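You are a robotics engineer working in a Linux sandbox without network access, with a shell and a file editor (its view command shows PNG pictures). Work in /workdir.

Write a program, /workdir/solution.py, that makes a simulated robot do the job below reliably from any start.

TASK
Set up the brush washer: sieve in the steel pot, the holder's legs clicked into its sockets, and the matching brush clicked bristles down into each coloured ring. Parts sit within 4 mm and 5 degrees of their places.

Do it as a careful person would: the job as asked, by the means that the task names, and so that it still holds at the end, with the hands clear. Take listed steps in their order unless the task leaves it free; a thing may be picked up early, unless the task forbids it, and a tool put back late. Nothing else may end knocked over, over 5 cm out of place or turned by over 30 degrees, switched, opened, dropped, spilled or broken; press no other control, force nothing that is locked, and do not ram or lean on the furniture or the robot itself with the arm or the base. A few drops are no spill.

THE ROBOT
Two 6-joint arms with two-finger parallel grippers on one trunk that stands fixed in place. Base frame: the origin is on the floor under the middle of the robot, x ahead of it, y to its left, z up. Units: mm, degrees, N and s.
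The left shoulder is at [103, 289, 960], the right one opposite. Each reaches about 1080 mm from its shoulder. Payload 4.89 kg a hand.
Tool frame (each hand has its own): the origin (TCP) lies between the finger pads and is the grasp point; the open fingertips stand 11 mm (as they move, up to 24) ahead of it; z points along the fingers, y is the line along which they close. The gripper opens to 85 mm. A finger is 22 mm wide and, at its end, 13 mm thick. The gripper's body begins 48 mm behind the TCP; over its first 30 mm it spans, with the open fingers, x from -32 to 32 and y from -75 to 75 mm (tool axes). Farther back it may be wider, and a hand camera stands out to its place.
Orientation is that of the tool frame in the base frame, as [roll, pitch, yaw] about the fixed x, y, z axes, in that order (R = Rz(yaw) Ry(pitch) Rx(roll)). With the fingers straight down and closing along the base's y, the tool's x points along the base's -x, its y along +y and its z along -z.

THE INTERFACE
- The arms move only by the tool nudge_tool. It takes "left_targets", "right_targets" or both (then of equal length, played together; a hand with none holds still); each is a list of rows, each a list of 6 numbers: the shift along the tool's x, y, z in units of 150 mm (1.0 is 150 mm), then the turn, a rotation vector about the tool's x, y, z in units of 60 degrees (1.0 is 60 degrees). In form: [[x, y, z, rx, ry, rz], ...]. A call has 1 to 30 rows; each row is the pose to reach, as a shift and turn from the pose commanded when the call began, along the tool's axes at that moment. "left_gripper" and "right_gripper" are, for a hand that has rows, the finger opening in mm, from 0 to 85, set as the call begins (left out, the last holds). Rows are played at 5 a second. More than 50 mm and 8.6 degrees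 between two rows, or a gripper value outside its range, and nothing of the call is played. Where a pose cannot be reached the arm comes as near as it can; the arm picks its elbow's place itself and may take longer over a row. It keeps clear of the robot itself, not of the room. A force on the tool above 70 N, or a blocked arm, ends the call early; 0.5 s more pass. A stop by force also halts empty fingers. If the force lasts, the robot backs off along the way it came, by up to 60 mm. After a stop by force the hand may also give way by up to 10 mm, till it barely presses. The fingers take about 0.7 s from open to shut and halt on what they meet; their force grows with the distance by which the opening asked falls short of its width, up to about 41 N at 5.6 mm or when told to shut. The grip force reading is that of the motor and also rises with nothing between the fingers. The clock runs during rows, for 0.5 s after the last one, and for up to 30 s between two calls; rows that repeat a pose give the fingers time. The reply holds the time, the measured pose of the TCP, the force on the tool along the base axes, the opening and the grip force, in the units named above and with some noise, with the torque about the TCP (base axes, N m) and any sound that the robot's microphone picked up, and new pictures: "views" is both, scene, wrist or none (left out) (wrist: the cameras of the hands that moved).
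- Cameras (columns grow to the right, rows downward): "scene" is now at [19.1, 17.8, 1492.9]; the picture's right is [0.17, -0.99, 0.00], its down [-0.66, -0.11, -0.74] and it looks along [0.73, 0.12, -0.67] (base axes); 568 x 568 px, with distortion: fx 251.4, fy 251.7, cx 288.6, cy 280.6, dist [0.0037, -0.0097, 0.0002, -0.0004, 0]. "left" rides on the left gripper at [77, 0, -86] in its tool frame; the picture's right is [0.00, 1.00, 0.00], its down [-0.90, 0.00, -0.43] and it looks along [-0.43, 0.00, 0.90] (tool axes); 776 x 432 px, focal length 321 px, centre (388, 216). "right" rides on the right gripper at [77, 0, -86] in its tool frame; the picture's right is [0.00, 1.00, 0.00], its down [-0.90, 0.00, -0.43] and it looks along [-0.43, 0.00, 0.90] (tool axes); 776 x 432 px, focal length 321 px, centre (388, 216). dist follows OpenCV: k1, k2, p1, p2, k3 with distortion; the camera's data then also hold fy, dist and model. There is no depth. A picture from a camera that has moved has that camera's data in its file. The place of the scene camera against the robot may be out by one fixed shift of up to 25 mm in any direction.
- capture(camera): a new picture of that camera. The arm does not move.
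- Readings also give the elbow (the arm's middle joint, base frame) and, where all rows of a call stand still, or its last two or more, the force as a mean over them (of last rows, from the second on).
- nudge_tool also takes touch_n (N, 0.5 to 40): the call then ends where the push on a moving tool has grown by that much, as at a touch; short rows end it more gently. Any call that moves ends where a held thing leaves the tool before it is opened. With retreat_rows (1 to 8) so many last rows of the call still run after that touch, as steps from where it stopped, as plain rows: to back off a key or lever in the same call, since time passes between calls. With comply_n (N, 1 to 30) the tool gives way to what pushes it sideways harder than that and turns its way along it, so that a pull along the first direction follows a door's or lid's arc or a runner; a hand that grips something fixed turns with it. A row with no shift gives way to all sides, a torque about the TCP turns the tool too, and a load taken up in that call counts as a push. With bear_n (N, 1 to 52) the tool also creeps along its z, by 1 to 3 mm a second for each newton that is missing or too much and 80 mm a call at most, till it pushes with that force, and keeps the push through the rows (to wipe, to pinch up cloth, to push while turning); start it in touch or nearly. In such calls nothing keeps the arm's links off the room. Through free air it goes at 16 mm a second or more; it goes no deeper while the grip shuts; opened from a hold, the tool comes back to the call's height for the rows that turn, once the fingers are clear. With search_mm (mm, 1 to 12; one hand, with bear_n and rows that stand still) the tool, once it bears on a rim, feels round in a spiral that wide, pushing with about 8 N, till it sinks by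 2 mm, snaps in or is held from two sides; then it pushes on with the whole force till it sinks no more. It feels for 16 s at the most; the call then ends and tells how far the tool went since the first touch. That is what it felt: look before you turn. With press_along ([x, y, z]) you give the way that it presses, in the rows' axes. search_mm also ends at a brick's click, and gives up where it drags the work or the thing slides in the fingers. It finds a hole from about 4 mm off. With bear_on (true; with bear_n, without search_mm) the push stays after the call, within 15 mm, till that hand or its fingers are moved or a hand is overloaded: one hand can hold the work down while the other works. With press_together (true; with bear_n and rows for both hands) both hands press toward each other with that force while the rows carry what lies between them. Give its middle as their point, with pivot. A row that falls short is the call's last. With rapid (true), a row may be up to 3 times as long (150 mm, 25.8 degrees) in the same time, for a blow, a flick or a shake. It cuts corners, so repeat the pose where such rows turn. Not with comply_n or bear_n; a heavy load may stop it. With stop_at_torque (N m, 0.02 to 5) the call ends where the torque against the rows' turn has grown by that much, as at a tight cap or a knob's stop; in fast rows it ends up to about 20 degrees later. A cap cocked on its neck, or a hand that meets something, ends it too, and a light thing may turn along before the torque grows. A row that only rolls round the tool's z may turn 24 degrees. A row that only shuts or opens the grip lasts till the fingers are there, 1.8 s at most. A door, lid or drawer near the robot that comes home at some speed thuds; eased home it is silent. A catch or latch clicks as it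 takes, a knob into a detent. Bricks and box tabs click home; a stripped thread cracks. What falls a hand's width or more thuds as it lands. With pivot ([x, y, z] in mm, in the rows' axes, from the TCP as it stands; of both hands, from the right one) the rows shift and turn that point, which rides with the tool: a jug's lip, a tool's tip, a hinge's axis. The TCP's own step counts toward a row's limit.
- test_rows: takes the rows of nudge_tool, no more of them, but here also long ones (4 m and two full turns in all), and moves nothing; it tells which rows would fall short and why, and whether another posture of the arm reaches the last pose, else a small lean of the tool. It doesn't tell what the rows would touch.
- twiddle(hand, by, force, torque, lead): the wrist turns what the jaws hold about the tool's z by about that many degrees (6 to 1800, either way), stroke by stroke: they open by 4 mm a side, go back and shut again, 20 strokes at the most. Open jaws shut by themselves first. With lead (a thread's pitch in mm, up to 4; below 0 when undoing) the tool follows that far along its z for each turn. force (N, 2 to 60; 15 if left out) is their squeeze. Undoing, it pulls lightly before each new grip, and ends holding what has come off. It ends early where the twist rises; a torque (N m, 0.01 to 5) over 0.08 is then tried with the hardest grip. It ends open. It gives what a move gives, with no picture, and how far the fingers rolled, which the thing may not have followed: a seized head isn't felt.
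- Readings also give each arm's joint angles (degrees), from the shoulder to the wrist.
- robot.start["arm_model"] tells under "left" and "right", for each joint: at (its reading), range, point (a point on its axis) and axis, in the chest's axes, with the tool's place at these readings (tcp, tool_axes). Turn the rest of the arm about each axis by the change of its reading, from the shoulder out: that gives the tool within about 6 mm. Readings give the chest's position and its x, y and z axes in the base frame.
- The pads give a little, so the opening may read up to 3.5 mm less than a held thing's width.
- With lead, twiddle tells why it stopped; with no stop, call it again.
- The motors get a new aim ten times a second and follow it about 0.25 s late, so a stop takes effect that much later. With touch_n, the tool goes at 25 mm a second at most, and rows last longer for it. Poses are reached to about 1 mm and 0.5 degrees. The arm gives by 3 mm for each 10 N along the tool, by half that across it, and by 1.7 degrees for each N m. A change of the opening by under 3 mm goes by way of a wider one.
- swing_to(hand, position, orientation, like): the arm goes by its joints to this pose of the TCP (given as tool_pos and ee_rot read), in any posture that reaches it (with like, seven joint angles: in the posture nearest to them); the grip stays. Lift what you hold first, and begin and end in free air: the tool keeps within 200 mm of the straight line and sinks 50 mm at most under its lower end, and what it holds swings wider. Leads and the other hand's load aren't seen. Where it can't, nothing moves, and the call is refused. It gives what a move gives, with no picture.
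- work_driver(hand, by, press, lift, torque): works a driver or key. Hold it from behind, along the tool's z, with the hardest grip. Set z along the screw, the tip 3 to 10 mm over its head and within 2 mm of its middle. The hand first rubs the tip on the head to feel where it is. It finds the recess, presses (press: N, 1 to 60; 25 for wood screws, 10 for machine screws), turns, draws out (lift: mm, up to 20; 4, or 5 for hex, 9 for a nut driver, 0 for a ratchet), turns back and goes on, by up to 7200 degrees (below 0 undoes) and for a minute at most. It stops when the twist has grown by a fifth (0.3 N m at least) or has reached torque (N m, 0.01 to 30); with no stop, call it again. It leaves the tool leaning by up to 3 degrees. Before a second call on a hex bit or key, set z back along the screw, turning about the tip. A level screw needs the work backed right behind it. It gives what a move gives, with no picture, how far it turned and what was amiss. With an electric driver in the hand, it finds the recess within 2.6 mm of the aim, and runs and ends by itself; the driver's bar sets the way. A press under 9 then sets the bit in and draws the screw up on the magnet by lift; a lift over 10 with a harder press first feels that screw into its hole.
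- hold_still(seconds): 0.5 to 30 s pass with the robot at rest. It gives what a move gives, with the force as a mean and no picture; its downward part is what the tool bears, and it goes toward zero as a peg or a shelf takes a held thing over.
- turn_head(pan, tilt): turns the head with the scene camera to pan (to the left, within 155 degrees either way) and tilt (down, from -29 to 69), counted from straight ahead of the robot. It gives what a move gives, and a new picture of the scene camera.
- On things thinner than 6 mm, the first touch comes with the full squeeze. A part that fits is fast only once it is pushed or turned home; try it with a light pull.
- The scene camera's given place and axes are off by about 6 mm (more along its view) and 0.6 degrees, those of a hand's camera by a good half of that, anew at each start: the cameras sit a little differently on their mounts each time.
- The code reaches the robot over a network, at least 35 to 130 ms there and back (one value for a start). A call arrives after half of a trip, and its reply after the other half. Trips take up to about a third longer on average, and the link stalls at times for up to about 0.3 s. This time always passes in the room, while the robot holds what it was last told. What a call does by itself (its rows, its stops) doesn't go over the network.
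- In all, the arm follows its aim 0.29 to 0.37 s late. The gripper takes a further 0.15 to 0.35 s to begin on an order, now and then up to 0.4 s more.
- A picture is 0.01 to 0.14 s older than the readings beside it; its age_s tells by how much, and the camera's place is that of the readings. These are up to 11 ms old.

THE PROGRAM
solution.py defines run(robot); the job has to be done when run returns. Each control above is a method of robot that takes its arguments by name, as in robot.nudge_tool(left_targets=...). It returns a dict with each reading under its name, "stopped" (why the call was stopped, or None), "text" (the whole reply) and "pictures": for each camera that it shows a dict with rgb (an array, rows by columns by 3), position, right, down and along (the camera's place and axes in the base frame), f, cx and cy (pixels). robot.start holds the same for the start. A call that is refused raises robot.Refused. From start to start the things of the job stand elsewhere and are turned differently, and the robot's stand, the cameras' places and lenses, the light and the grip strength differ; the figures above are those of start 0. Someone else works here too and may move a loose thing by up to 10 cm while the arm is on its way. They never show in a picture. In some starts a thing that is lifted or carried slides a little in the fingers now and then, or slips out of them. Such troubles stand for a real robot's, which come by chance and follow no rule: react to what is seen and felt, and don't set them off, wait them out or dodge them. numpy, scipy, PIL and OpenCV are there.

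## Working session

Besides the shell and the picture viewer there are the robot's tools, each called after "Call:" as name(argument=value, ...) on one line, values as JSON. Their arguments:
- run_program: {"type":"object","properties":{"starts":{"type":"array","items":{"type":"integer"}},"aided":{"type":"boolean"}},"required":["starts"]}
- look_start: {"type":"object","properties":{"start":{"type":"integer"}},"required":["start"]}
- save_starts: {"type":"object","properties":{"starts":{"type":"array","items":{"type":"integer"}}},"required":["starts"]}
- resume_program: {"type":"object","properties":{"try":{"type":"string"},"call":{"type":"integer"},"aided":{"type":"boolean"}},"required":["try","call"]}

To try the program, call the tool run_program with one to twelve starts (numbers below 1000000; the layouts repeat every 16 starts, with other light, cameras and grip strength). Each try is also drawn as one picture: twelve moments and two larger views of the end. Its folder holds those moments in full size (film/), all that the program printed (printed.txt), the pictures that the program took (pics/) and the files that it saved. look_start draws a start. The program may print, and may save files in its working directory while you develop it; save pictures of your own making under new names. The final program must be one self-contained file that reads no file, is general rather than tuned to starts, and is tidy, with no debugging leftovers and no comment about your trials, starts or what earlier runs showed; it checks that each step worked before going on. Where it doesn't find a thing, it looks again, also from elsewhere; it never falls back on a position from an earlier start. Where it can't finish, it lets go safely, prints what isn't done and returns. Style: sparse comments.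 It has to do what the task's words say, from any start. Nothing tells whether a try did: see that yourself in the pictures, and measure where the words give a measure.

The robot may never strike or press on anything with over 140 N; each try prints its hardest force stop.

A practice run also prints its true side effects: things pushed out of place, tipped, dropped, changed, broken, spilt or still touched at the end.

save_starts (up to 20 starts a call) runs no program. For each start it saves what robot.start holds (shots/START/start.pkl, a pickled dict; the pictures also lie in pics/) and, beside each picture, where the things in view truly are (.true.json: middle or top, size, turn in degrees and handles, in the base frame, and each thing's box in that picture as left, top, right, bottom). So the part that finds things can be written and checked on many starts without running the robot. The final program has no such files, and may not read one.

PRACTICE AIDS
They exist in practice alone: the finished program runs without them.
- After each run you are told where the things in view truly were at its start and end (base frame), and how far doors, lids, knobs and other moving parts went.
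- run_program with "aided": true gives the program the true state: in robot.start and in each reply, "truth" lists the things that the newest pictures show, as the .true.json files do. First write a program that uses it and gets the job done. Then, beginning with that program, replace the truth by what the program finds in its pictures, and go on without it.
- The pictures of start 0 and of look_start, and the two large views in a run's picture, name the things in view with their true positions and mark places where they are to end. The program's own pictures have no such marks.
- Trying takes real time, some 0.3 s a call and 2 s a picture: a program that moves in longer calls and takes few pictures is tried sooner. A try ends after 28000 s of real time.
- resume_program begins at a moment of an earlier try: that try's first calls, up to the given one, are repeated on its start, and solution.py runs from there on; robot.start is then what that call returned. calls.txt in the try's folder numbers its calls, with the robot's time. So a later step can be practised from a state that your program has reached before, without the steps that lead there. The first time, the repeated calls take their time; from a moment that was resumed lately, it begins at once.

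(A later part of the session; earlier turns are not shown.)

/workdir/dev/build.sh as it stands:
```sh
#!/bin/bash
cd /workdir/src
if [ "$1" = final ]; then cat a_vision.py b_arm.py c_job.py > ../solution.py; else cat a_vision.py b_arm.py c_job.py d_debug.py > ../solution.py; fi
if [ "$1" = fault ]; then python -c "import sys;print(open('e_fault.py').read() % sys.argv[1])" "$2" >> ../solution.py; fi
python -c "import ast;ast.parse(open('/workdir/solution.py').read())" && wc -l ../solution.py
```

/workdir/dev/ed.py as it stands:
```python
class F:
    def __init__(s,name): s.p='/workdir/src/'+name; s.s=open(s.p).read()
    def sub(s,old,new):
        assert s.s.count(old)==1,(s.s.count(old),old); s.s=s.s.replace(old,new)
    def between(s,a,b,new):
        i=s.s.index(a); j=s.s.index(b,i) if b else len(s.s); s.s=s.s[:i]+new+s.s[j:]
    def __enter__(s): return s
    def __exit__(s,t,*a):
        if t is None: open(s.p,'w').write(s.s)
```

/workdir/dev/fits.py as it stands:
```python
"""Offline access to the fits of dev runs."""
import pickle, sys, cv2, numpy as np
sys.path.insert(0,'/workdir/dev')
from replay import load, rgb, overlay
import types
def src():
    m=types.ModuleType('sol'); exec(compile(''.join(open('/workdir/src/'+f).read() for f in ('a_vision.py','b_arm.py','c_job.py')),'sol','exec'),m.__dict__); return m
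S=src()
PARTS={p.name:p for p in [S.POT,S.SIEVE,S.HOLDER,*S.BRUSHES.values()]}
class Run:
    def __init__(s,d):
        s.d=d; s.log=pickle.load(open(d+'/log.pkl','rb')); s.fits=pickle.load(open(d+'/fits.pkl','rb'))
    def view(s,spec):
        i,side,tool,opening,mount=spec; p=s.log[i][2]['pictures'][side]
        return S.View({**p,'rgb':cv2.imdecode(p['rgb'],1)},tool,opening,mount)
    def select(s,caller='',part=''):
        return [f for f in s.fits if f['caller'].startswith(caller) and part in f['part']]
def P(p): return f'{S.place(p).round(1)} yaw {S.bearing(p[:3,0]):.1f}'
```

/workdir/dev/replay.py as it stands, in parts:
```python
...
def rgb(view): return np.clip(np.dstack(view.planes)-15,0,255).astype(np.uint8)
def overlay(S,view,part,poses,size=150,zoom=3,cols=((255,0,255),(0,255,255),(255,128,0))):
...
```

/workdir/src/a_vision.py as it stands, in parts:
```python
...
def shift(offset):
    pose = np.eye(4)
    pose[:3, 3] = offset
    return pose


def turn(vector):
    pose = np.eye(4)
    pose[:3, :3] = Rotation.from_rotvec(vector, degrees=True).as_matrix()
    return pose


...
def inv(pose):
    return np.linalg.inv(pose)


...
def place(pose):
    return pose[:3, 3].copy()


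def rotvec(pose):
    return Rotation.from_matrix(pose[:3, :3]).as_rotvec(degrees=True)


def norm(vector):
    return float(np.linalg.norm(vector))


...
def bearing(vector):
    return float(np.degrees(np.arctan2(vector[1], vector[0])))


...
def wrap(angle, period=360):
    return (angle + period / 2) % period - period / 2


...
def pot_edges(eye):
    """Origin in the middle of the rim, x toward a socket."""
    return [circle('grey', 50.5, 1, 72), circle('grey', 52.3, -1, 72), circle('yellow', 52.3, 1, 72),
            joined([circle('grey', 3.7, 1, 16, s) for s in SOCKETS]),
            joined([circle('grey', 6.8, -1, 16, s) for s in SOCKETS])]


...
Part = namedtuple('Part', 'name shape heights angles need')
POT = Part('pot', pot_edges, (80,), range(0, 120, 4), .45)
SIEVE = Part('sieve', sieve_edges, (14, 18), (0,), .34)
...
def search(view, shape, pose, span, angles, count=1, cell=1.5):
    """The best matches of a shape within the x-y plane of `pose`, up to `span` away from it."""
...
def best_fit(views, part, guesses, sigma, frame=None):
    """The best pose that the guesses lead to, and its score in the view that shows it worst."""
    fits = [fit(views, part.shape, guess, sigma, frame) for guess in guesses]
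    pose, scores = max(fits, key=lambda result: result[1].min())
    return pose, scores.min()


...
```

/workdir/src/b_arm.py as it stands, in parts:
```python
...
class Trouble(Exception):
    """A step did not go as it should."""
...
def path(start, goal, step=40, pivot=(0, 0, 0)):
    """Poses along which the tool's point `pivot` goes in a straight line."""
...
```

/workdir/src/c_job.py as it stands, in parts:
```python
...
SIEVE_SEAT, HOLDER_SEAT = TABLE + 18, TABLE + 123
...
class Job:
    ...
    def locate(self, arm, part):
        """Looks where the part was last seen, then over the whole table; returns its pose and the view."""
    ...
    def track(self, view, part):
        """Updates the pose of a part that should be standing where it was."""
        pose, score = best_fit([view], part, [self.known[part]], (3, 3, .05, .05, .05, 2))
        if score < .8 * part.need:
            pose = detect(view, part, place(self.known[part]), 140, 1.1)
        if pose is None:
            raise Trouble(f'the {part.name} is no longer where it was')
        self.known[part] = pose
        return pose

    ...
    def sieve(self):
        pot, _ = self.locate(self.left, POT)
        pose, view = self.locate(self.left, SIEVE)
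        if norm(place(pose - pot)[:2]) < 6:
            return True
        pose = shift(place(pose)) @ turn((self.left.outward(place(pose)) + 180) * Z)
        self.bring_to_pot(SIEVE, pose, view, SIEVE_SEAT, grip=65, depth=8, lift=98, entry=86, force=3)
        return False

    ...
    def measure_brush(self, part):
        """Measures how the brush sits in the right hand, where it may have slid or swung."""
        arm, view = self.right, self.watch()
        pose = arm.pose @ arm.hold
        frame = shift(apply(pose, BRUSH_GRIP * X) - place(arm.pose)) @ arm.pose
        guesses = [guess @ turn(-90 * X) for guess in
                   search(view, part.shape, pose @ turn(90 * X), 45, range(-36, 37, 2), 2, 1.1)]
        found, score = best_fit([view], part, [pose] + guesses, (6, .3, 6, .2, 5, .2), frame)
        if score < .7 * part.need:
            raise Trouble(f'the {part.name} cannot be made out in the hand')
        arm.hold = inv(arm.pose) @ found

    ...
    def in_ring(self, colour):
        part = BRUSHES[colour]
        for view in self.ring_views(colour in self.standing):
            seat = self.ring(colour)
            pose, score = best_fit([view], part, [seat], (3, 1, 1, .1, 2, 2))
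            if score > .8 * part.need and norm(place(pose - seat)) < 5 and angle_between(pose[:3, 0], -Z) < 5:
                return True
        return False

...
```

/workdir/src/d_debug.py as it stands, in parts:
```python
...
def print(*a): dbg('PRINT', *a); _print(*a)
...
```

```bash
cd /workdir && python - <<'E'
import sys; sys.path.insert(0,'/workdir/dev')
from ed import F
with F('c_job.py') as f:
    f.sub("""        pot, _ = self.locate(self.left, POT)
        pose, view = self.locate(self.left, SIEVE)
        if norm(place(pose - pot)[:2]) < 6:
            return True
""","""        pot, view = self.locate(self.left, POT)
        seat = shift([*pot[:2, 3], SIEVE_SEAT])
        pose, score = best_fit([view], SIEVE, [seat], (2, 2, 1, .1, .1, .1))
        if score < SIEVE.need:
            pose, view = self.locate(self.left, SIEVE)
        if norm(place(pose - seat)) < 7:
            return True
""")
    f.sub("if score > .8 * part.need and norm(place(pose - seat)) < 5","if score > part.need and norm(place(pose - seat)) < 5")
    f.sub("""        if score < .7 * part.need:
            raise Trouble(f'the {part.name} cannot be made out""","""        if score < .8 * part.need:
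            raise Trouble(f'the {part.name} cannot be made out""")
E
awk '/INJECTED/{f=1} f' runs/010_start111/dbg.txt | grep -v "pic \|track" | head -26 | cut -c1-150
dev/build.sh fault "[('holder','carry',1),('holder','bring_to_pot',1),('sieve','carry',1),('holder','press_home',1),('brush','press_home',1)]"
```

```text
INJECTED holder [753.8 179.2 974.8]
#86 t154 l call<bring_to_pot<holder [755.8, 180.7, 984.8] [180   0 104] F [-0.3, 0.6, 0.1] w 0.0  
PRINT Trouble: the part slipped out of the fingers
#87 t156 l call<fingers<recover [756.2, 179.9, 985.2] [180   0 104] F [-0.3, 0.5, 0.0] w 32.2  
#88 t159 l call<travel<look_at [744.3, 183.4, 1023.1] [-180    0  161] F [0.7, 0.2, 0.3] w 32.2  
#89 t160 l call<look_at<look_closely [744.5, 183.3, 1021.6] [-180    0  161] F [-0.1, 0.3, 0.5] w 32.2  
   fit detect<locate<holder holder n9 score 0.87 [753.7 179.6 924.5] yaw -136.1 xz 0.0 moved [18.8 -5.6 56.5] 151.1
#91 t167 l call<travel<push_down [756.5, 185.4, 1016.5] [180   0 161] F [0.0, -0.3, -0.6] w 32.2  
#92 t170 l call<fingers<push_down [756.4, 185.4, 1016.4] [180   0 161] F [-0.3, 0.5, 0.5] w 0.0  
#93 t173 l call<push_down<holder [755.5, 183.8, 970.5] [-180    0  161] F [-0.9, 0.2, 0.0] w 0.0  
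#94 t174 l call<push_down<holder [756.4, 184.4, 969.0] [-180    0  161] F [-0.8, 0.4, 2.6] w 0.0  
#95 t176 l call<push_down<holder [756.6, 184.4, 968.9] [-180    0  161] F [-0.9, 0.3, 9.5] w 0.0  
#96 t177 l call<push_down<holder [757.5, 184.2, 968.5] [-180    0  161] F [-0.8, 0.8, 14.5] w 0.0  
#97 t178 l call<push_down<holder [756.8, 184.2, 967.8] [-180    1  161] F [0.3, -0.3, 18.5] w 0.0 snap 
#98 t180 l call<push_down<holder [757.0, 184.1, 967.7] [-180    0  161] F [-3.3, 1.7, 22.7] w 0.0  
#99 t181 l call<push_down<holder [756.9, 184.1, 967.7] [-180    1  161] F [-3.3, 2.8, 29.0] w 0.0  
#100 t182 l call<push_down<holder [756.9, 184.1, 967.7] [-180    1  161] F [-4.7, 2.2, 33.1] w 0.0  
#101 t184 l call<push_down<holder [757.0, 184.0, 967.6] [-180    1  161] F [-4.2, 1.1, 39.7] w 0.0  
#102 t185 l call<push_down<holder [756.4, 185.2, 995.5] [180  -1 161] F [0.0, -0.6, 0.4] w 0.0  
#103 t188 l call<fingers<push_down [756.3, 185.2, 995.6] [180  -1 161] F [0.4, 0.9, -0.3] w 31.8  
#104 t189 l call<travel<look_at [743.4, 182.8, 1021.9] [-180    0  161] F [0.1, -0.1, 0.1] w 31.8  
#105 t190 l call<look_at<look_closely [743.5, 182.9, 1021.5] [-180    0  161] F [0.0, -0.5, 0.6] w 31.8  
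   fit detect<locate<holder holder n9 score 0.88 [754.3 179.5 923.1] yaw -136.1 xz 0.0 moved [18.6 -5.5 55.1] 151.1
#107 t196 l call<travel<look_at [743.5, 182.9, 1022.4] [-180    0  161] F [-0.5, -0.1, -1.1] w 31.8  
#108 t197 l call<look_at<look_closely [744.8, 183.1, 1022.5] [-180    0  161] F [0.7, 0.5, 0.4] w 31.8  
   fit detect<locate<prepare_brushes holder n9 score 0.88 [754.2 179.6 923.3] yaw -136.1 xz 0.0 moved [19.6 -5.4 55.3] 151.1
1028 ../solution.py
```

Call:
run_program(starts=[104,110,112,113,114,115,116,117,118,119,120,121], aided=true)

```text
start 104: the program ran to its end; ended at 525 s after 299 calls; force stops 0; side effects: none; picture: runs/011_start104/film.png
truly, at the start (base frame, mm): steel pot middle [844.0, 123.0, 840.0], turned -83.0 degrees; round sieve middle [900.0, 281.0, 845.0], turned -4.0 degrees; brush holder middle [851.0, 474.0, 844.0], turned -119.0 degrees; red bristle brush middle [846.0, -118.0, 818.0], turned -176.0 degrees; yellow bristle brush middle [905.0, -114.0, 818.0], turned -176.0 degrees; green bristle brush middle [786.0, -123.0, 818.0], turned -176.0 degrees; brush rest middle [844.0, -105.0, 809.0], turned -86.0 degrees
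truly, at the end (base frame, mm): steel pot middle [844.0, 123.0, 840.0], turned -83.0 degrees; round sieve middle [837.0, 121.0, 849.0], turned -20.0 degrees; brush holder middle [833.0, 114.0, 900.0], turned 157.0 degrees; red bristle brush middle [810.0, 119.0, 946.0], turned 24.0 degrees; yellow bristle brush middle [853.0, 100.0, 946.0], turned 27.0 degrees; green bristle brush middle [847.0, 147.0, 946.0], turned 30.0 degrees
truly, parts that move: orange clamp lever turns from 2 (shut) to 48 (open) degrees: 1.5 at the start, 1.5 to 1.5 on the way, 1.5 at the end
FAULT ('sieve', 'carry', 1)
Trouble: the sieve has moved
Trouble: the part slipped out of the fingers
The brush washer is set up.
calls 300 cpu 142

start 110: the program ran to its end; ended at 499 s after 271 calls; force stops 0; side effects: none; picture: runs/011_start110/film.png
truly, at the start (base frame, mm): steel pot middle [724.0, 191.0, 840.0], turned 174.0 degrees; round sieve middle [784.0, 364.0, 845.0], turned -1.0 degrees; brush holder middle [780.0, 530.0, 844.0], turned -155.0 degrees; red bristle brush middle [724.0, -38.0, 818.0], turned -173.0 degrees; yellow bristle brush middle [784.0, -30.0, 818.0], turned -173.0 degrees; green bristle brush middle [665.0, -46.0, 818.0], turned -173.0 degrees; brush rest middle [722.0, -25.0, 809.0], turned -83.0 degrees; art brush middle [910.0, -50.0, 805.0], turned 93.0 degrees
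truly, at the end (base frame, mm): steel pot middle [724.0, 190.0, 840.0], turned 174.0 degrees; round sieve middle [725.0, 197.0, 849.0], turned -15.0 degrees; brush holder middle [723.0, 188.0, 900.0], turned 174.0 degrees; red bristle brush middle [700.0, 187.0, 946.0], turned 35.0 degrees; yellow bristle brush middle [746.0, 182.0, 946.0], turned 32.0 degrees; green bristle brush middle [727.0, 224.0, 946.0], turned 35.0 degrees; brush rest middle [723.0, -25.0, 809.0], turned -82.0 degrees
truly, parts that move: orange clamp lever turns from 2 (shut) to 48 (open) degrees: 1.5 at the start, 1.5 to 1.5 on the way, 1.5 at the end
FAULT ('holder', 'carry', 1)
Trouble: the part slipped out of the fingers
The brush washer is set up.
calls 272 cpu 147

start 112: the program ran to its end; ended at 542 s after 158 calls; force stops 0; side effects: none; picture: runs/011_start112/film.png
truly, at the start (base frame, mm): steel pot middle [903.0, 192.0, 840.0], turned 0.0 degrees; round sieve middle [900.0, 369.0, 845.0], turned 80.0 degrees; brush holder middle [805.0, 571.0, 844.0], turned 164.0 degrees; red bristle brush middle [838.0, -41.0, 818.0], turned 176.0 degrees; yellow bristle brush middle [897.0, -45.0, 818.0], turned 176.0 degrees; green bristle brush middle [778.0, -37.0, 818.0], turned 176.0 degrees
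truly, at the end (base frame, mm): steel pot middle [903.0, 192.0, 840.0], turned 0.0 degrees; round sieve middle [902.0, 185.0, 849.0], turned 69.0 degrees; brush holder middle [800.0, 514.0, 837.0], turned 34.0 degrees; red bristle brush middle [838.0, -41.0, 818.0], turned 176.0 degrees; yellow bristle brush middle [897.0, -45.0, 818.0], turned 176.0 degrees; green bristle brush middle [778.0, -37.0, 818.0], turned 176.0 degrees
truly, parts that move: orange clamp lever turns from 2 (shut) to 48 (open) degrees: 1.5 at the start, 1.5 to 1.5 on the way, 1.5 at the end
FAULT ('brush', 'press_home', 1)
Trouble: the part slipped out of the fingers
Trouble: the holder is not to be seen
Trouble: the holder is not to be seen
Trouble: the holder is not to be seen
Trouble: the holder is not to be seen
Trouble: the holder is not to be seen
Trouble: the holder is not to be seen
Trouble: the holder is not to be seen
Not done: the holder is not clicked in; the yellow brush is not clicked into its ring; the green brush is not clicked into its ring; the red brush is not clicked into its ring
calls 159 cpu 343

start 113: the program ran to its end; ended at 496 s after 255 calls; force stops 0; side effects: none; picture: runs/011_start113/film.png
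truly, at the start (base frame, mm): steel pot middle [850.0, 115.0, 840.0], turned 124.0 degrees; round sieve middle [826.0, 287.0, 845.0], turned 157.0 degrees; brush holder middle [902.0, 444.0, 844.0], turned -16.0 degrees; red bristle brush middle [867.0, -109.0, 818.0], turned 174.0 degrees; yellow bristle brush middle [927.0, -115.0, 818.0], turned 174.0 degrees; green bristle brush middle [808.0, -104.0, 818.0], turned 174.0 degrees; brush rest middle [868.0, -96.0, 809.0], turned -96.0 degrees
truly, at the end (base frame, mm): steel pot middle [850.0, 116.0, 840.0], turned 124.0 degrees; round sieve middle [856.0, 119.0, 849.0], turned 146.0 degrees; brush holder middle [855.0, 129.0, 900.0], turned 4.0 degrees; red bristle brush middle [878.0, 135.0, 946.0], turned 29.0 degrees; yellow bristle brush middle [832.0, 131.0, 946.0], turned 26.0 degrees; green bristle brush middle [858.0, 93.0, 946.0], turned 26.0 degrees
truly, parts that move: orange clamp lever turns from 2 (shut) to 48 (open) degrees: 1.5 at the start, 1.5 to 1.5 on the way, 1.5 at the end
FAULT ('holder', 'press_home', 1)
The brush washer is set up.
calls 256 cpu 163

start 114: the program ran to its end; ended at 448 s after 269 calls; force stops 0; side effects: none; picture: runs/011_start114/film.png
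truly, at the start (base frame, mm): steel pot middle [812.0, 107.0, 840.0], turned -85.0 degrees; round sieve middle [818.0, 264.0, 845.0], turned -46.0 degrees; brush holder middle [826.0, 450.0, 844.0], turned 31.0 degrees; red bristle brush middle [839.0, -92.0, 818.0], turned 175.0 degrees; yellow bristle brush middle [899.0, -96.0, 818.0], turned 175.0 degrees; green bristle brush middle [779.0, -87.0, 818.0], turned 175.0 degrees; brush rest middle [839.0, -78.0, 809.0], turned -95.0 degrees
truly, at the end (base frame, mm): steel pot middle [812.0, 107.0, 840.0], turned -85.0 degrees; round sieve middle [805.0, 106.0, 849.0], turned -57.0 degrees; brush holder middle [800.0, 114.0, 900.0], turned 35.0 degrees; red bristle brush middle [817.0, 131.0, 946.0], turned 26.0 degrees; yellow bristle brush middle [779.0, 104.0, 946.0], turned 29.0 degrees; green bristle brush middle [821.0, 84.0, 946.0], turned 25.0 degrees
truly, parts that move: orange clamp lever turns from 2 (shut) to 48 (open) degrees: 1.5 at the start, 1.5 to 1.5 on the way, 1.5 at the end
FAULT ('holder', 'press_home', 1)
Trouble: the sieve has moved
The brush washer is set up.
calls 270 cpu 138

start 115: the program ran to its end; ended at 513 s after 290 calls; force stops 0; side effects: none; picture: runs/011_start115/film.png
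truly, at the start (base frame, mm): steel pot middle [755.0, 112.0, 840.0], turned -154.0 degrees; round sieve middle [731.0, 297.0, 845.0], turned -111.0 degrees; brush holder middle [751.0, 445.0, 844.0], turned -95.0 degrees; red bristle brush middle [729.0, -128.0, 818.0], turned 171.0 degrees; yellow bristle brush middle [788.0, -137.0, 818.0], turned 171.0 degrees; green bristle brush middle [670.0, -119.0, 818.0], turned 171.0 degrees; gesso tub lid middle [980.0, 370.0, 884.0], turned 0.0 degrees; paint brush middle [925.0, 180.0, 808.0], turned 92.0 degrees; gesso tub middle [980.0, 370.0, 843.0], turned 0.0 degrees; brush rest middle [731.0, -115.0, 809.0], turned -99.0 degrees
truly, at the end (base frame, mm): steel pot middle [755.0, 112.0, 840.0], turned -154.0 degrees; round sieve middle [752.0, 119.0, 849.0], turned -124.0 degrees; brush holder middle [756.0, 111.0, 900.0], turned -154.0 degrees; red bristle brush middle [737.0, 96.0, 946.0], turned 28.0 degrees; yellow bristle brush middle [779.0, 117.0, 946.0], turned 33.0 degrees; green bristle brush middle [740.0, 143.0, 946.0], turned 28.0 degrees; brush rest middle [731.0, -115.0, 809.0], turned -99.0 degrees
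truly, parts that move: orange clamp lever turns from 2 (shut) to 48 (open) degrees: 1.5 at the start, 1.5 to 1.5 on the way, 1.5 at the end
FAULT ('holder', 'bring_to_pot', 1)
Trouble: the holder has moved
Trouble: the part slipped out of the fingers
The brush washer is set up.
calls 291 cpu 154

start 116: the program ran to its end; ended at 490 s after 262 calls; force stops 0; side effects: none; picture: runs/011_start116/film.png
truly, at the start (base frame, mm): steel pot middle [789.0, 102.0, 840.0], turned 84.0 degrees; round sieve middle [832.0, 304.0, 845.0], turned -30.0 degrees; brush holder middle [841.0, 463.0, 844.0], turned -54.0 degrees; red bristle brush middle [775.0, -135.0, 818.0], turned -171.0 degrees; yellow bristle brush middle [835.0, -125.0, 818.0], turned -171.0 degrees; green bristle brush middle [716.0, -144.0, 818.0], turned -171.0 degrees; brush rest middle [773.0, -121.0, 809.0], turned -81.0 degrees; art brush middle [960.0, -100.0, 805.0], turned 93.0 degrees
truly, at the end (base frame, mm): steel pot middle [790.0, 102.0, 840.0], turned 84.0 degrees; round sieve middle [797.0, 102.0, 849.0], turned -44.0 degrees; brush holder middle [802.0, 109.0, 900.0], turned -36.0 degrees; red bristle brush middle [823.0, 99.0, 946.0], turned 23.0 degrees; yellow bristle brush middle [786.0, 126.0, 946.0], turned 23.0 degrees; green bristle brush middle [781.0, 80.0, 946.0], turned 31.0 degrees; brush rest middle [775.0, -121.0, 809.0], turned -80.0 degrees
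truly, parts that move: orange clamp lever turns from 2 (shut) to 48 (open) degrees: 1.5 at the start, 1.5 to 1.5 on the way, 1.5 at the end
FAULT ('holder', 'bring_to_pot', 1)
Trouble: the part slipped out of the fingers
The brush washer is set up.
calls 263 cpu 141

start 117: the program ran to its end; ended at 474 s after 269 calls; force stops 0; side effects: none; picture: runs/011_start117/film.png
truly, at the start (base frame, mm): steel pot middle [754.0, 105.0, 840.0], turned -180.0 degrees; round sieve middle [765.0, 255.0, 845.0], turned -16.0 degrees; brush holder middle [818.0, 426.0, 844.0], turned 132.0 degrees; red bristle brush middle [836.0, -117.0, 818.0], turned -170.0 degrees; yellow bristle brush middle [895.0, -106.0, 818.0], turned -170.0 degrees; green bristle brush middle [777.0, -127.0, 818.0], turned -170.0 degrees; brush rest middle [833.0, -103.0, 809.0], turned -80.0 degrees
truly, at the end (base frame, mm): steel pot middle [754.0, 105.0, 840.0], turned -180.0 degrees; round sieve middle [754.0, 112.0, 849.0], turned -27.0 degrees; brush holder middle [747.0, 106.0, 900.0], turned 126.0 degrees; red bristle brush middle [729.0, 123.0, 946.0], turned 31.0 degrees; yellow bristle brush middle [757.0, 85.0, 946.0], turned 32.0 degrees; green bristle brush middle [776.0, 127.0, 946.0], turned 32.0 degrees; brush rest middle [833.0, -103.0, 809.0], turned -80.0 degrees
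truly, parts that move: orange clamp lever turns from 2 (shut) to 48 (open) degrees: 1.5 at the start, 1.5 to 1.5 on the way, 1.5 at the end
FAULT ('holder', 'bring_to_pot', 1)
Trouble: the part slipped out of the fingers
The brush washer is set up.
calls 270 cpu 141

start 118: the program ran to its end; ended at 433 s after 239 calls; force stops 0; side effects: none; picture: runs/011_start118/film.png
truly, at the start (base frame, mm): steel pot middle [886.0, 212.0, 840.0], turned -90.0 degrees; round sieve middle [847.0, 388.0, 845.0], turned -21.0 degrees; brush holder middle [830.0, 529.0, 844.0], turned -1.0 degrees; red bristle brush middle [854.0, -20.0, 818.0], turned 177.0 degrees; yellow bristle brush middle [913.0, -23.0, 818.0], turned 177.0 degrees; green bristle brush middle [794.0, -16.0, 818.0], turned 177.0 degrees; brush rest middle [854.0, -6.0, 809.0], turned -93.0 degrees
truly, at the end (base frame, mm): steel pot middle [886.0, 212.0, 840.0], turned -90.0 degrees; round sieve middle [880.0, 212.0, 849.0], turned -33.0 degrees; brush holder middle [888.0, 212.0, 900.0], turned -90.0 degrees; red bristle brush middle [893.0, 189.0, 946.0], turned 33.0 degrees; yellow bristle brush middle [893.0, 236.0, 947.0], turned -80.0 degrees; green bristle brush middle [852.0, 212.0, 946.0], turned 30.0 degrees
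truly, parts that move: orange clamp lever turns from 2 (shut) to 48 (open) degrees: 1.5 at the start, 1.5 to 1.5 on the way, 1.5 at the end
FAULT ('brush', 'press_home', 1)
Trouble: the part slipped out of the fingers
Trouble: the right hand has no way to where it must go
Trouble: the right hand has no way to where it must go
Trouble: the right hand has no way to where it must go
Trouble: the right hand has no way to where it must go
Trouble: the right hand has no way to where it must go
Trouble: the right hand has no way to where it must go
Trouble: the right hand has no way to where it must go
Not done: the yellow brush is not clicked into its ring
calls 240 cpu 139

start 119: the program ran to its end; ended at 454 s after 263 calls; force stops 0; side effects: none; picture: runs/011_start119/film.png
truly, at the start (base frame, mm): steel pot middle [836.0, 176.0, 840.0], turned -105.0 degrees; round sieve middle [830.0, 399.0, 845.0], turned -56.0 degrees; brush holder middle [842.0, 540.0, 844.0], turned 92.0 degrees; red bristle brush middle [857.0, -60.0, 818.0], turned -164.0 degrees; yellow bristle brush middle [915.0, -44.0, 818.0], turned -164.0 degrees; green bristle brush middle [799.0, -76.0, 818.0], turned -164.0 degrees
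truly, at the end (base frame, mm): steel pot middle [836.0, 176.0, 840.0], turned -105.0 degrees; round sieve middle [830.0, 178.0, 849.0], turned -65.0 degrees; brush holder middle [827.0, 187.0, 900.0], turned 15.0 degrees; red bristle brush middle [848.0, 197.0, 946.0], turned 33.0 degrees; yellow bristle brush middle [803.0, 185.0, 946.0], turned 22.0 degrees; green bristle brush middle [836.0, 152.0, 946.0], turned 25.0 degrees
truly, parts that move: orange clamp lever turns from 2 (shut) to 48 (open) degrees: 1.5 at the start, 1.5 to 1.5 on the way, 1.5 at the end
FAULT ('holder', 'press_home', 1)
Trouble: the sieve has moved
The brush washer is set up.
calls 264 cpu 130

start 120: the program ran to its end; ended at 511 s after 280 calls; force stops 0; side effects: none; picture: runs/011_start120/film.png
truly, at the start (base frame, mm): steel pot middle [844.0, 123.0, 840.0], turned -83.0 degrees; round sieve middle [900.0, 281.0, 845.0], turned -4.0 degrees; brush holder middle [851.0, 474.0, 844.0], turned -119.0 degrees; red bristle brush middle [846.0, -118.0, 818.0], turned -176.0 degrees; yellow bristle brush middle [905.0, -114.0, 818.0], turned -176.0 degrees; green bristle brush middle [786.0, -123.0, 818.0], turned -176.0 degrees
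truly, at the end (base frame, mm): steel pot middle [844.0, 123.0, 840.0], turned -83.0 degrees; round sieve middle [838.0, 122.0, 849.0], turned -16.0 degrees; brush holder middle [833.0, 114.0, 900.0], turned 157.0 degrees; red bristle brush middle [810.0, 119.0, 946.0], turned 27.0 degrees; yellow bristle brush middle [853.0, 100.0, 946.0], turned 24.0 degrees; green bristle brush middle [848.0, 147.0, 946.0], turned 30.0 degrees
truly, parts that move: orange clamp lever turns from 2 (shut) to 48 (open) degrees: 1.5 at the start, 1.5 to 1.5 on the way, 1.5 at the end
FAULT ('holder', 'bring_to_pot', 1)
Trouble: the holder has moved
Trouble: the part slipped out of the fingers
The brush washer is set up.
calls 281 cpu 157

start 121: the program ran to its end; ended at 480 s after 264 calls; force stops 0; side effects: none; picture: runs/011_start121/film.png
truly, at the start (base frame, mm): steel pot middle [811.0, 224.0, 840.0], turned 53.0 degrees; round sieve middle [821.0, 404.0, 845.0], turned 24.0 degrees; brush holder middle [819.0, 561.0, 844.0], turned -39.0 degrees; red bristle brush middle [797.0, -20.0, 818.0], turned 172.0 degrees; yellow bristle brush middle [856.0, -28.0, 818.0], turned 172.0 degrees; green bristle brush middle [737.0, -11.0, 818.0], turned 172.0 degrees; brush rest middle [798.0, -6.0, 809.0], turned -98.0 degrees
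truly, at the end (base frame, mm): steel pot middle [811.0, 225.0, 840.0], turned 52.0 degrees; round sieve middle [818.0, 221.0, 849.0], turned 10.0 degrees; brush holder middle [826.0, 224.0, 900.0], turned -68.0 degrees; red bristle brush middle [838.0, 204.0, 946.0], turned 34.0 degrees; yellow bristle brush middle [821.0, 247.0, 946.0], turned 35.0 degrees; green bristle brush middle [792.0, 210.0, 946.0], turned 33.0 degrees
truly, parts that move: orange clamp lever turns from 2 (shut) to 48 (open) degrees: 1.5 at the start, 1.5 to 1.5 on the way, 1.5 at the end
FAULT ('holder', 'bring_to_pot', 1)
Trouble: the part slipped out of the fingers
The brush washer is set up.
calls 265 cpu 138
```

```bash
cd /workdir && for d in 007_start21 008_start37 010_start101 011_start117; do echo == $d; grep -E " pot n|snap|measure_upright.*holder" runs/$d/dbg.txt | head -9 | cut -c1-150; done
cat > /tmp/a.py <<'E'
import sys; sys.path.insert(0,'/workdir/dev')
from fits import *
R=Run('/workdir/runs/011_start117')
f=R.select('detect','pot')[1]; a=overlay(S,R.view(f['views'][0]),S.POT,[f['pose']],240,2)
f=R.select('track','holder')[0]; b=overlay(S,R.view(f['views'][0]),S.HOLDER,[f['pose']],240,2)
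R=Run('/workdir/runs/011_start112')
f=R.select('detect','holder')[3]; v=R.view(f['views'][0]); c=cv2.resize(rgb(v)[:,:,::-1],None,fx=480/432,fy=480/432)
cv2.imwrite('/tmp/m.png',np.hstack([a,b,c]))
E
python /tmp/a.py
```

```text
== 007_start21
   fit detect<locate<sieve pot n3 score 0.71 [753.2 111.5 880.7] yaw 30.3 xz -0.0 moved [-0.3  0.   0.7] 1.7
   fit detect<locate<sieve pot n3 score 0.70 [753.6 111.5 879.7] yaw 30.2 xz -0.0 moved [-0.1  0.5 -0.3] 1.8
   fit track<bring_to_pot<sieve pot n1 score 0.68 [753.7 110.9 880. ] yaw 30.2 xz -0.0 moved [ 0.2 -0.6  0. ] 0.1
   fit detect<locate<sieve pot n3 score 0.63 [753.3 111.3 880.2] yaw 40.3 xz -0.0 moved [-0.4  0.4  0.2] 0.3
   fit track<bring_to_pot<holder pot n1 score 0.51 [753.6 111.3 880. ] yaw 39.8 xz -0.0 moved [ 0.2 -0.   0. ] 0.4
   fit measure_upright<bring_to_pot<holder holder n1 score 0.66 [792.9 223.6 977.3] yaw 160.3 xz 0.1 moved [-0.6  0.   0. ] 0.1
   fit measure_upright<bring_to_pot<holder holder n1 score 0.63 [754.  111.7 954.5] yaw 159.6 xz -0.1 moved [ 0.2 -0.3  0. ] 0.4
#90 t145 l press_home<bring_to_pot<holder [754.1, 111.3, 950.6] [180   0 160] F [0.3, 4.1, 15.3] w 14.1 snap 
#157 t267 r press_home<seat_brush<brush [769.2, 94.5, 1008.9] [-179   65 -142] F [0.5, 0.3, 1.3] w 12.4 snap 
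== 008_start37
   fit detect<locate<sieve pot n3 score 0.72 [754.4 111.7 880.8] yaw 30.3 xz 0.0 moved [-0.6  0.2  0.8] 1.7
   fit detect<locate<sieve pot n3 score 0.71 [754.4 111.2 879.5] yaw 30.3 xz -0.0 moved [-0.5  0.1 -0.5] 1.7
   fit track<bring_to_pot<sieve pot n1 score 0.67 [754.6 111.3 880. ] yaw 30.3 xz -0.0 moved [ 0.5  0.1 -0. ] 0.0
   fit detect<locate<sieve pot n3 score 0.71 [754.6 111.2 879.5] yaw 30.2 xz -0.0 moved [-0.1 -0.1 -0.5] 1.8
   fit track<bring_to_pot<holder pot n1 score 0.63 [754.5 111.2 880. ] yaw 30.3 xz -0.0 moved [ 0.1 -0.1 -0. ] 0.0
   fit measure_upright<bring_to_pot<holder holder n1 score 0.64 [814.  214.4 976.4] yaw 150.3 xz -0.2 moved [-0.  -0.2 -0.1] 0.3
   fit measure_upright<bring_to_pot<holder holder n1 score 0.62 [753.7 110.4 955.2] yaw 150.4 xz -0.2 moved [ 0.2 -0.  -0.2] 0.1
#91 t142 l press_home<bring_to_pot<holder [754.2, 111.8, 950.7] [180   0 150] F [-3.2, -1.5, 16.0] w 13.9 snap 
#154 t257 r press_home<seat_brush<brush [743.7, 130.6, 1008.0] [-179   65 -142] F [-1.3, 1.2, 4.1] w 12.7 snap 
== 010_start101
   fit detect<locate<sieve pot n3 score 0.76 [753.8 111.7 880.4] yaw 30.1 xz -0.0 moved [0.3 0.2 0.4] 1.9
   fit detect<locate<sieve pot n3 score 0.71 [754.  111.6 879.5] yaw 30.1 xz -0.0 moved [-0.1  0.2 -0.5] 1.9
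   fit detect<locate<sieve pot n3 score 0.64 [753.9 111.6 879.6] yaw 40.2 xz -0.0 moved [ 0.1 -0.  -0.4] 0.2
   fit track<bring_to_pot<sieve pot n1 score 0.53 [753.8 111.7 880. ] yaw 40.3 xz -0.0 moved [ 0.1 -0.  -0. ] 0.1
   fit detect<locate<sieve pot n3 score 0.65 [754.1 111.8 879.6] yaw 40.3 xz -0.0 moved [ 0.3  0.2 -0.4] 0.3
   fit track<bring_to_pot<holder pot n1 score 0.52 [753.8 111.7 880. ] yaw 39.9 xz -0.0 moved [-0.2 -0.2 -0. ] 0.4
   fit measure_upright<bring_to_pot<holder holder n1 score 0.67 [794.1 224.8 974. ] yaw 164.8 xz -0.1 moved [-0.2  0.  -2.1] 4.2
   fit measure_upright<bring_to_pot<holder holder n1 score 0.69 [754.6 109.7 954.6] yaw 160.1 xz -0.2 moved [0.1 0.1 0.1] 0.3
#108 t164 l call<press_home<bring_to_pot [753.8, 111.7, 952.6] [180   0 156] F [-2.0, 0.6, 12.1] w 14.2 snap 
== 011_start117
   fit detect<locate<sieve pot n3 score 0.74 [754.1 111.6 879.6] yaw 30.1 xz 0.0 moved [ 0.6  0.1 -0.4] 1.9
   fit detect<locate<sieve pot n3 score 0.68 [754.5 111.4 879.1] yaw 30.1 xz -0.0 moved [ 0.7 -0.5 -0.9] 1.9
   fit track<bring_to_pot<sieve pot n1 score 0.67 [754.2 111.9 880. ] yaw 30.1 xz -0.0 moved [ 0.   0.3 -0. ] 0.0
   fit detect<locate<sieve pot n3 score 0.48 [754.3 111.7 879.6] yaw 95.7 xz -0.0 moved [ 0.1 -0.3 -0.4] 0.3
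   fit track<bring_to_pot<holder pot n1 score 0.48 [754.1 111.7 880. ] yaw 95.9 xz -0.0 moved [-0.1 -0.1 -0. ] 0.3
   fit measure_upright<bring_to_pot<holder holder n1 score 0.67 [683.4 208.5 976.1] yaw -143.9 xz 0.2 moved [-0.4 -0.4 -0.4] 0.5
   fit measure_upright<bring_to_pot<holder holder n1 score 0.64 [754.7 110.8 955.4] yaw -144.4 xz 0.0 moved [ 0.7  0.1 -0.3] 0.1
#107 t168 l press_home<bring_to_pot<holder [754.0, 112.2, 950.5] [-179    0 -145] F [1.9, 0.1, 13.9] w 14.2 snap 
#170 t293 r press_home<seat_brush<brush [764.6, 119.4, 1008.2] [-180   66 -142] F [0.1, -0.7, 2.9] w 12.5 snap 
```

View /tmp/m.png

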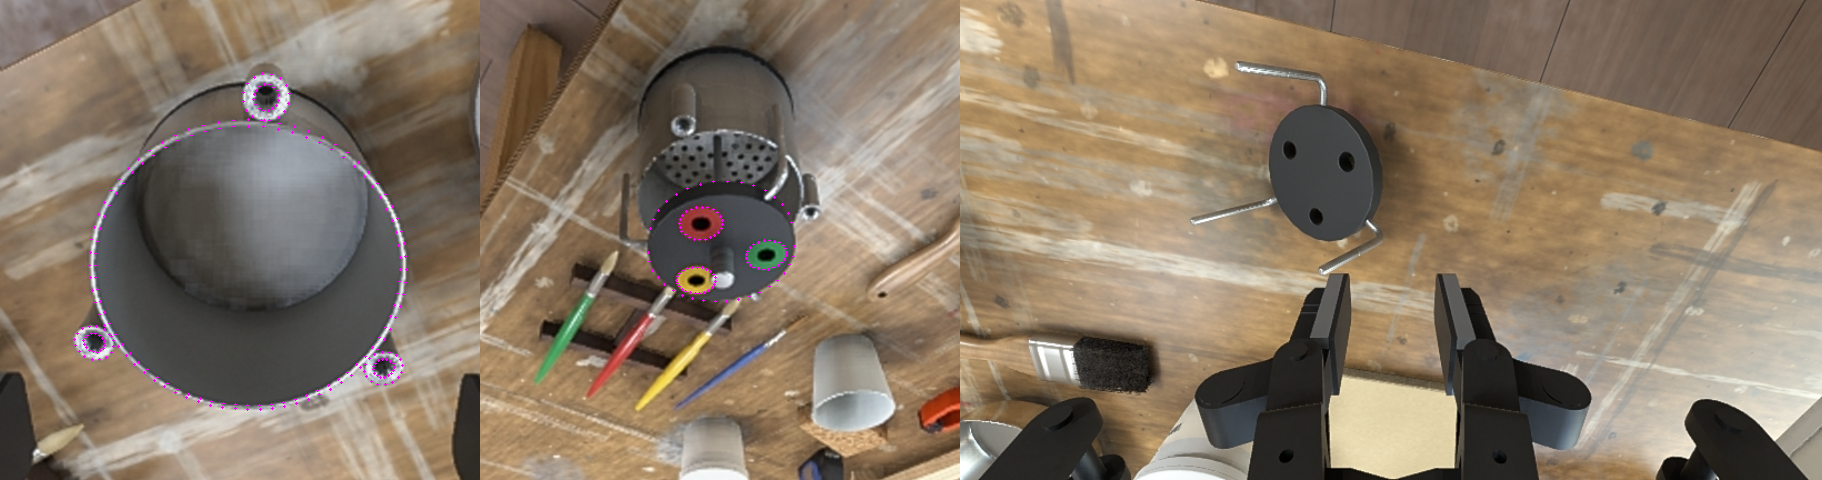

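```bash
cd /workdir && ls runs/011_start117 runs/009_start50; cat runs/009_start50/printed.txt | head -5; head -3 runs/009_start50/calls.txt | cut -c1-200; ls runs/009_start50/film | head -30
```

```text
runs/009_start50:
calls.txt
dbg.txt
film
film.png
log.pkl
pics
printed.txt
solution.py

runs/011_start117:
calls.txt
dbg.txt
film
film.png
fits.pkl
log.pkl
pics
printed.txt
solution.py
The brush washer is set up.
calls 237 cpu 107
1 3.6 s nudge_tool
2 5.0 s nudge_tool
3 5.1 s capture
00_0s.png
01_29s.png
02_51s.png
03_74s.png
04_91s.png
05_118s.png
06_146s.png
07_182s.png
08_226s.png
09_291s.png
10_344s.png
11_425s.png
```

```bash
cd /workdir && cat > /tmp/a.py <<'E'
import sys,glob; sys.path.insert(0,'/workdir/dev')
from fits import *
import time
TRUE={0:0,1:124,2:-85,3:-154,4:84,5:-180,6:-90,7:-105,8:-83,9:53,10:113,11:-146,12:88,13:2,14:174,15:14}
SOCK=S.Part('sockets',lambda eye:S.pot_edges(eye)[3:],(80,),None,.4)
rows=[]
for d in sorted(glob.glob('/workdir/runs/01[01]_start*')):
    R=Run(d); ty=TRUE[int(d[-3:])%16]+90; out=[]
    for k,f in enumerate(R.select('','pot')):
        v=R.view(f['views'][0])
        g=S.search(v,SOCK.shape,f['pose'],3,np.arange(0,120,1.),1,1.)[0]
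        p,sc=S.best_fit([v],SOCK,[g],(.3,.3,.1,.05,.05,1))
        false=max(S.best_fit([v],SOCK,[p@S.turn(a*S.Z)],(.3,.3,.1,.05,.05,.3))[1] for a in range(10,111,10))
        out.append(f"{f['caller'][0]}{S.wrap(S.bearing(p[:3,0])-ty,120):.0f}:{sc:.2f}/{false:.2f}")
    print(d[-3:],' '.join(out))
E
python /tmp/a.py
```

```text
100 d1:0.63/0.19 d0:0.60/0.14 t0:0.59/0.18 d1:0.68/0.15 t0:0.47/0.13
101 d0:0.74/0.25 d0:0.68/0.15 d-3:0.50/0.13 t0:0.62/0.19 d-3:0.53/0.12 t0:0.63/0.17
102 d0:0.70/0.30 d-0:0.72/0.17 t-0:0.54/0.14 d-0:0.74/0.18 t-1:0.51/0.17
103 d0:0.74/0.21 d0:0.68/0.15 t0:0.56/0.16 d0:0.67/0.16 t0:0.47/0.11
104 
105 d-0:0.69/0.22 d-0:0.63/0.15 t-0:0.60/0.19 d-0:0.64/0.17 t-0:0.52/0.14
106 d-0:0.66/0.17 d-0:0.62/0.13 t-0:0.57/0.15 d-0:0.63/0.11 t-0:0.47/0.14
107 d0:0.70/0.23 d0:0.70/0.18 t-0:0.55/0.21 d0:0.70/0.15 t-0:0.47/0.13
108 d-0:0.60/0.17 d0:0.63/0.18 t0:0.67/0.16 d0:0.67/0.21 t0:0.54/0.12
109 d0:0.74/0.25 d0:0.65/0.14 t-0:0.57/0.15 d0:0.69/0.15 t0:0.39/0.11
110 d-0:0.66/0.17 d0:0.67/0.14 t0:0.52/0.16 d-0:0.65/0.12 t0:0.47/0.14
111 d-0:0.68/0.17 d-0:0.70/0.12 t-0:0.70/0.16 d-0:0.68/0.12 t-0:0.47/0.14
104 d-0:0.63/0.26 d-1:0.63/0.15 d-1:0.59/0.16 d-1:0.67/0.14 t-0:0.51/0.20 d-1:0.59/0.17 t-1:0.55/0.16
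110 d-0:0.62/0.20 d-0:0.64/0.14 t0:0.51/0.12 d-0:0.67/0.14 t0:0.42/0.11
112 d-1:0.61/0.27 d-0:0.76/0.17 t-1:0.53/0.19 d-0:0.72/0.15
113 d0:0.75/0.26 d0:0.69/0.15 t0:0.62/0.17 d0:0.70/0.17 t1:0.44/0.15
114 d-0:0.77/0.21 d-0:0.67/0.16 d-0:0.70/0.17 t-0:0.58/0.14 d-0:0.69/0.16 t-0:0.46/0.13
115 d0:0.77/0.22 d0:0.73/0.19 t0:0.59/0.20 d0:0.76/0.21 t0:0.46/0.11
116 d1:0.69/0.26 d0:0.70/0.20 t0:0.60/0.24 d1:0.72/0.23 t1:0.47/0.14
117 d0:0.77/0.25 d0:0.72/0.17 t0:0.64/0.22 d0:0.50/0.16 t0:0.65/0.15
118 d-0:0.74/0.32 d-0:0.78/0.19 t0:0.56/0.15 d-0:0.78/0.20 t-0:0.62/0.18
119 d1:0.71/0.26 d0:0.70/0.15 d0:0.73/0.13 t0:0.58/0.18 d1:0.73/0.16 t0:0.54/0.19
120 d0:0.69/0.32 d-0:0.71/0.15 t-0:0.65/0.20 d-0:0.73/0.17 t-0:0.51/0.16
121 d-0:0.81/0.31 d-0:0.74/0.17 t-0:0.59/0.19 d-1:0.74/0.21 t-1:0.43/0.21
```

```bash
cd /workdir && cat > /tmp/a.py <<'E'
import sys,glob; sys.path.insert(0,'/workdir/dev')
from fits import *
SOCK=S.Part('sockets',lambda eye:S.pot_edges(eye)[3:],(80,),None,.4)
ims=[]
for d,k in (('010_start101',2),('010_start101',4),('011_start117',3)):
    R=Run('/workdir/runs/'+d); F=R.select('','pot'); f=F[k]; v=R.view(f['views'][0]); t=F[1]['pose']
    print(P(f['pose']),f['score'],P(t),S.best_fit([v],S.POT,[t],(6,6,3,.1,.1,5))[1], S.best_fit([v],SOCK,[t],(.3,.3,.1,.05,.05,1))[1],f['views'][0][3])
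    ims.append(overlay(S,v,SOCK,[f['pose'],t],240,2))
cv2.imwrite('/tmp/m.png',np.hstack(ims))
E
python /tmp/a.py
```

```text
[753.9 111.6 879.6] yaw 40.2 0.6426423729577138 [754.  111.6 879.5] yaw 30.1 0.7214059422879711 0.46983169959258964 45.5
[754.1 111.8 879.6] yaw 40.3 0.6502681916888742 [754.  111.6 879.5] yaw 30.1 0.7265059510721762 0.47595889392127305 45.2
[754.3 111.7 879.6] yaw 95.7 0.4782710352386774 [754.5 111.4 879.1] yaw 30.1 0.7114245230673772 0.5396732929122265 45.8
```

View /tmp/m.png

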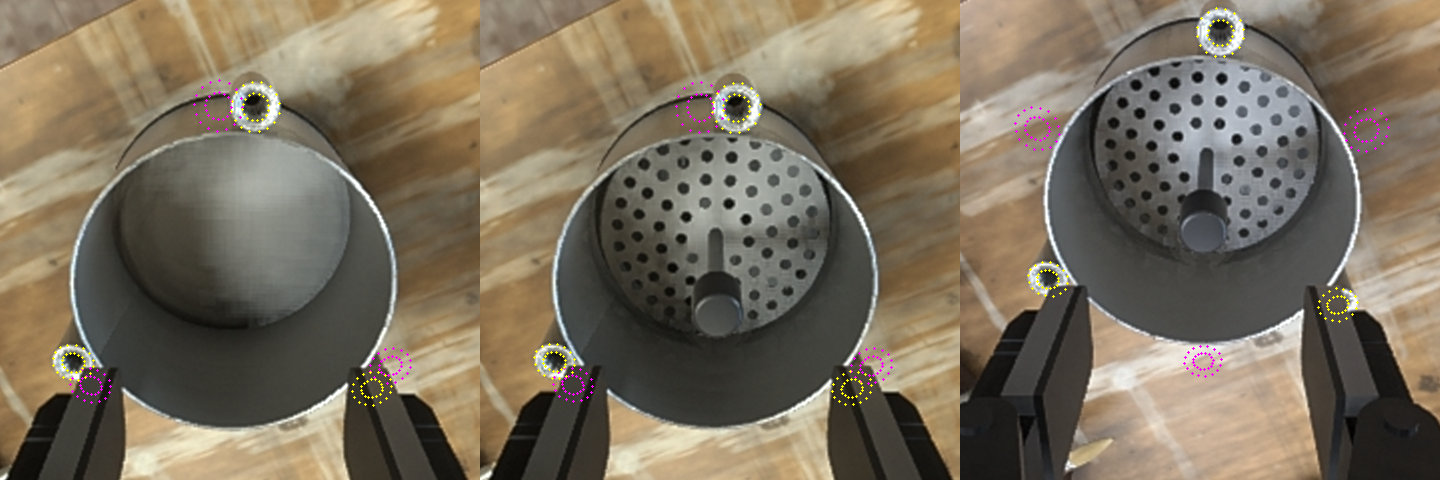

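```bash
cd /workdir && cat > /tmp/a.py <<'E'
import sys,glob; sys.path.insert(0,'/workdir/dev')
from fits import *
SOCK=S.Part('sockets',lambda eye:S.pot_edges(eye)[3:],(80,),None,.4)
ims=[]
for d in sorted(glob.glob('/workdir/runs/01[01]_start*')):
    R=Run(d); F=[f for f in R.select('detect','holder') if abs(f['pose'][2,3]-923)<4]
    if not F: continue
    out=[]
    for f in (F[-1], R.select('track','holder')[0]):
        v=R.view(f['views'][0]); base=S.shift(-43*S.Z)@f['pose']; base[2,3]=880
        sc={a:S.best_fit([v],SOCK,[base@S.turn(a*S.Z)],(.5,.5,.3,.05,.05,1)) for a in range(-60,60,3)}
        al=max(s for p,s in sc.values() if abs(S.rotvec(S.inv(base)@p)[2])<3)
        o=max((s,round(S.rotvec(S.inv(base)@p)[2])) for p,s in sc.values() if abs(S.rotvec(S.inv(base)@p)[2])>=3)
        out.append(f'{al:.2f} other {o[0]:.2f}@{o[1]}')
        if f is F[-1] and d[-3:] in ('101','117','102','119'): ims.append(overlay(S,v,SOCK,[base],240,2))
    print(d[-12:],' | '.join(out))
cv2.imwrite('/tmp/m.png',np.hstack(ims))
E
python /tmp/a.py
```

```text
010_start100 0.43 other 0.13@10 | 0.38 other 0.23@-12
010_start101 0.19 other 0.49@-10 | 0.17 other 0.44@-11
010_start102 0.44 other 0.16@21 | 0.50 other 0.21@-9
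010_start103 0.42 other 0.18@-9 | 0.55 other 0.20@10
010_start105 0.43 other 0.13@12 | 0.53 other 0.15@10
010_start106 0.47 other 0.11@-22 | 0.46 other 0.16@8
010_start107 0.43 other 0.14@-13 | 0.38 other 0.18@-12
010_start108 0.40 other 0.15@-12 | 0.43 other 0.26@-11
010_start109 0.41 other 0.18@-10 | 0.49 other 0.17@-9
010_start110 0.39 other 0.15@10 | 0.57 other 0.24@4
010_start111 0.48 other 0.14@-42 | 0.53 other 0.19@6
011_start104 0.45 other 0.14@10 | 0.56 other 0.16@-10
011_start110 0.37 other 0.14@10 | 0.52 other 0.15@5Traceback (most recent call last):
  File "/tmp/a.py", line 9, in <module>
    for f in (F[-1], R.select('track','holder')[0]):
                     ~~~~~~~~~~~~~~~~~~~~~~~~~~^^^
IndexError: list index out of range
```

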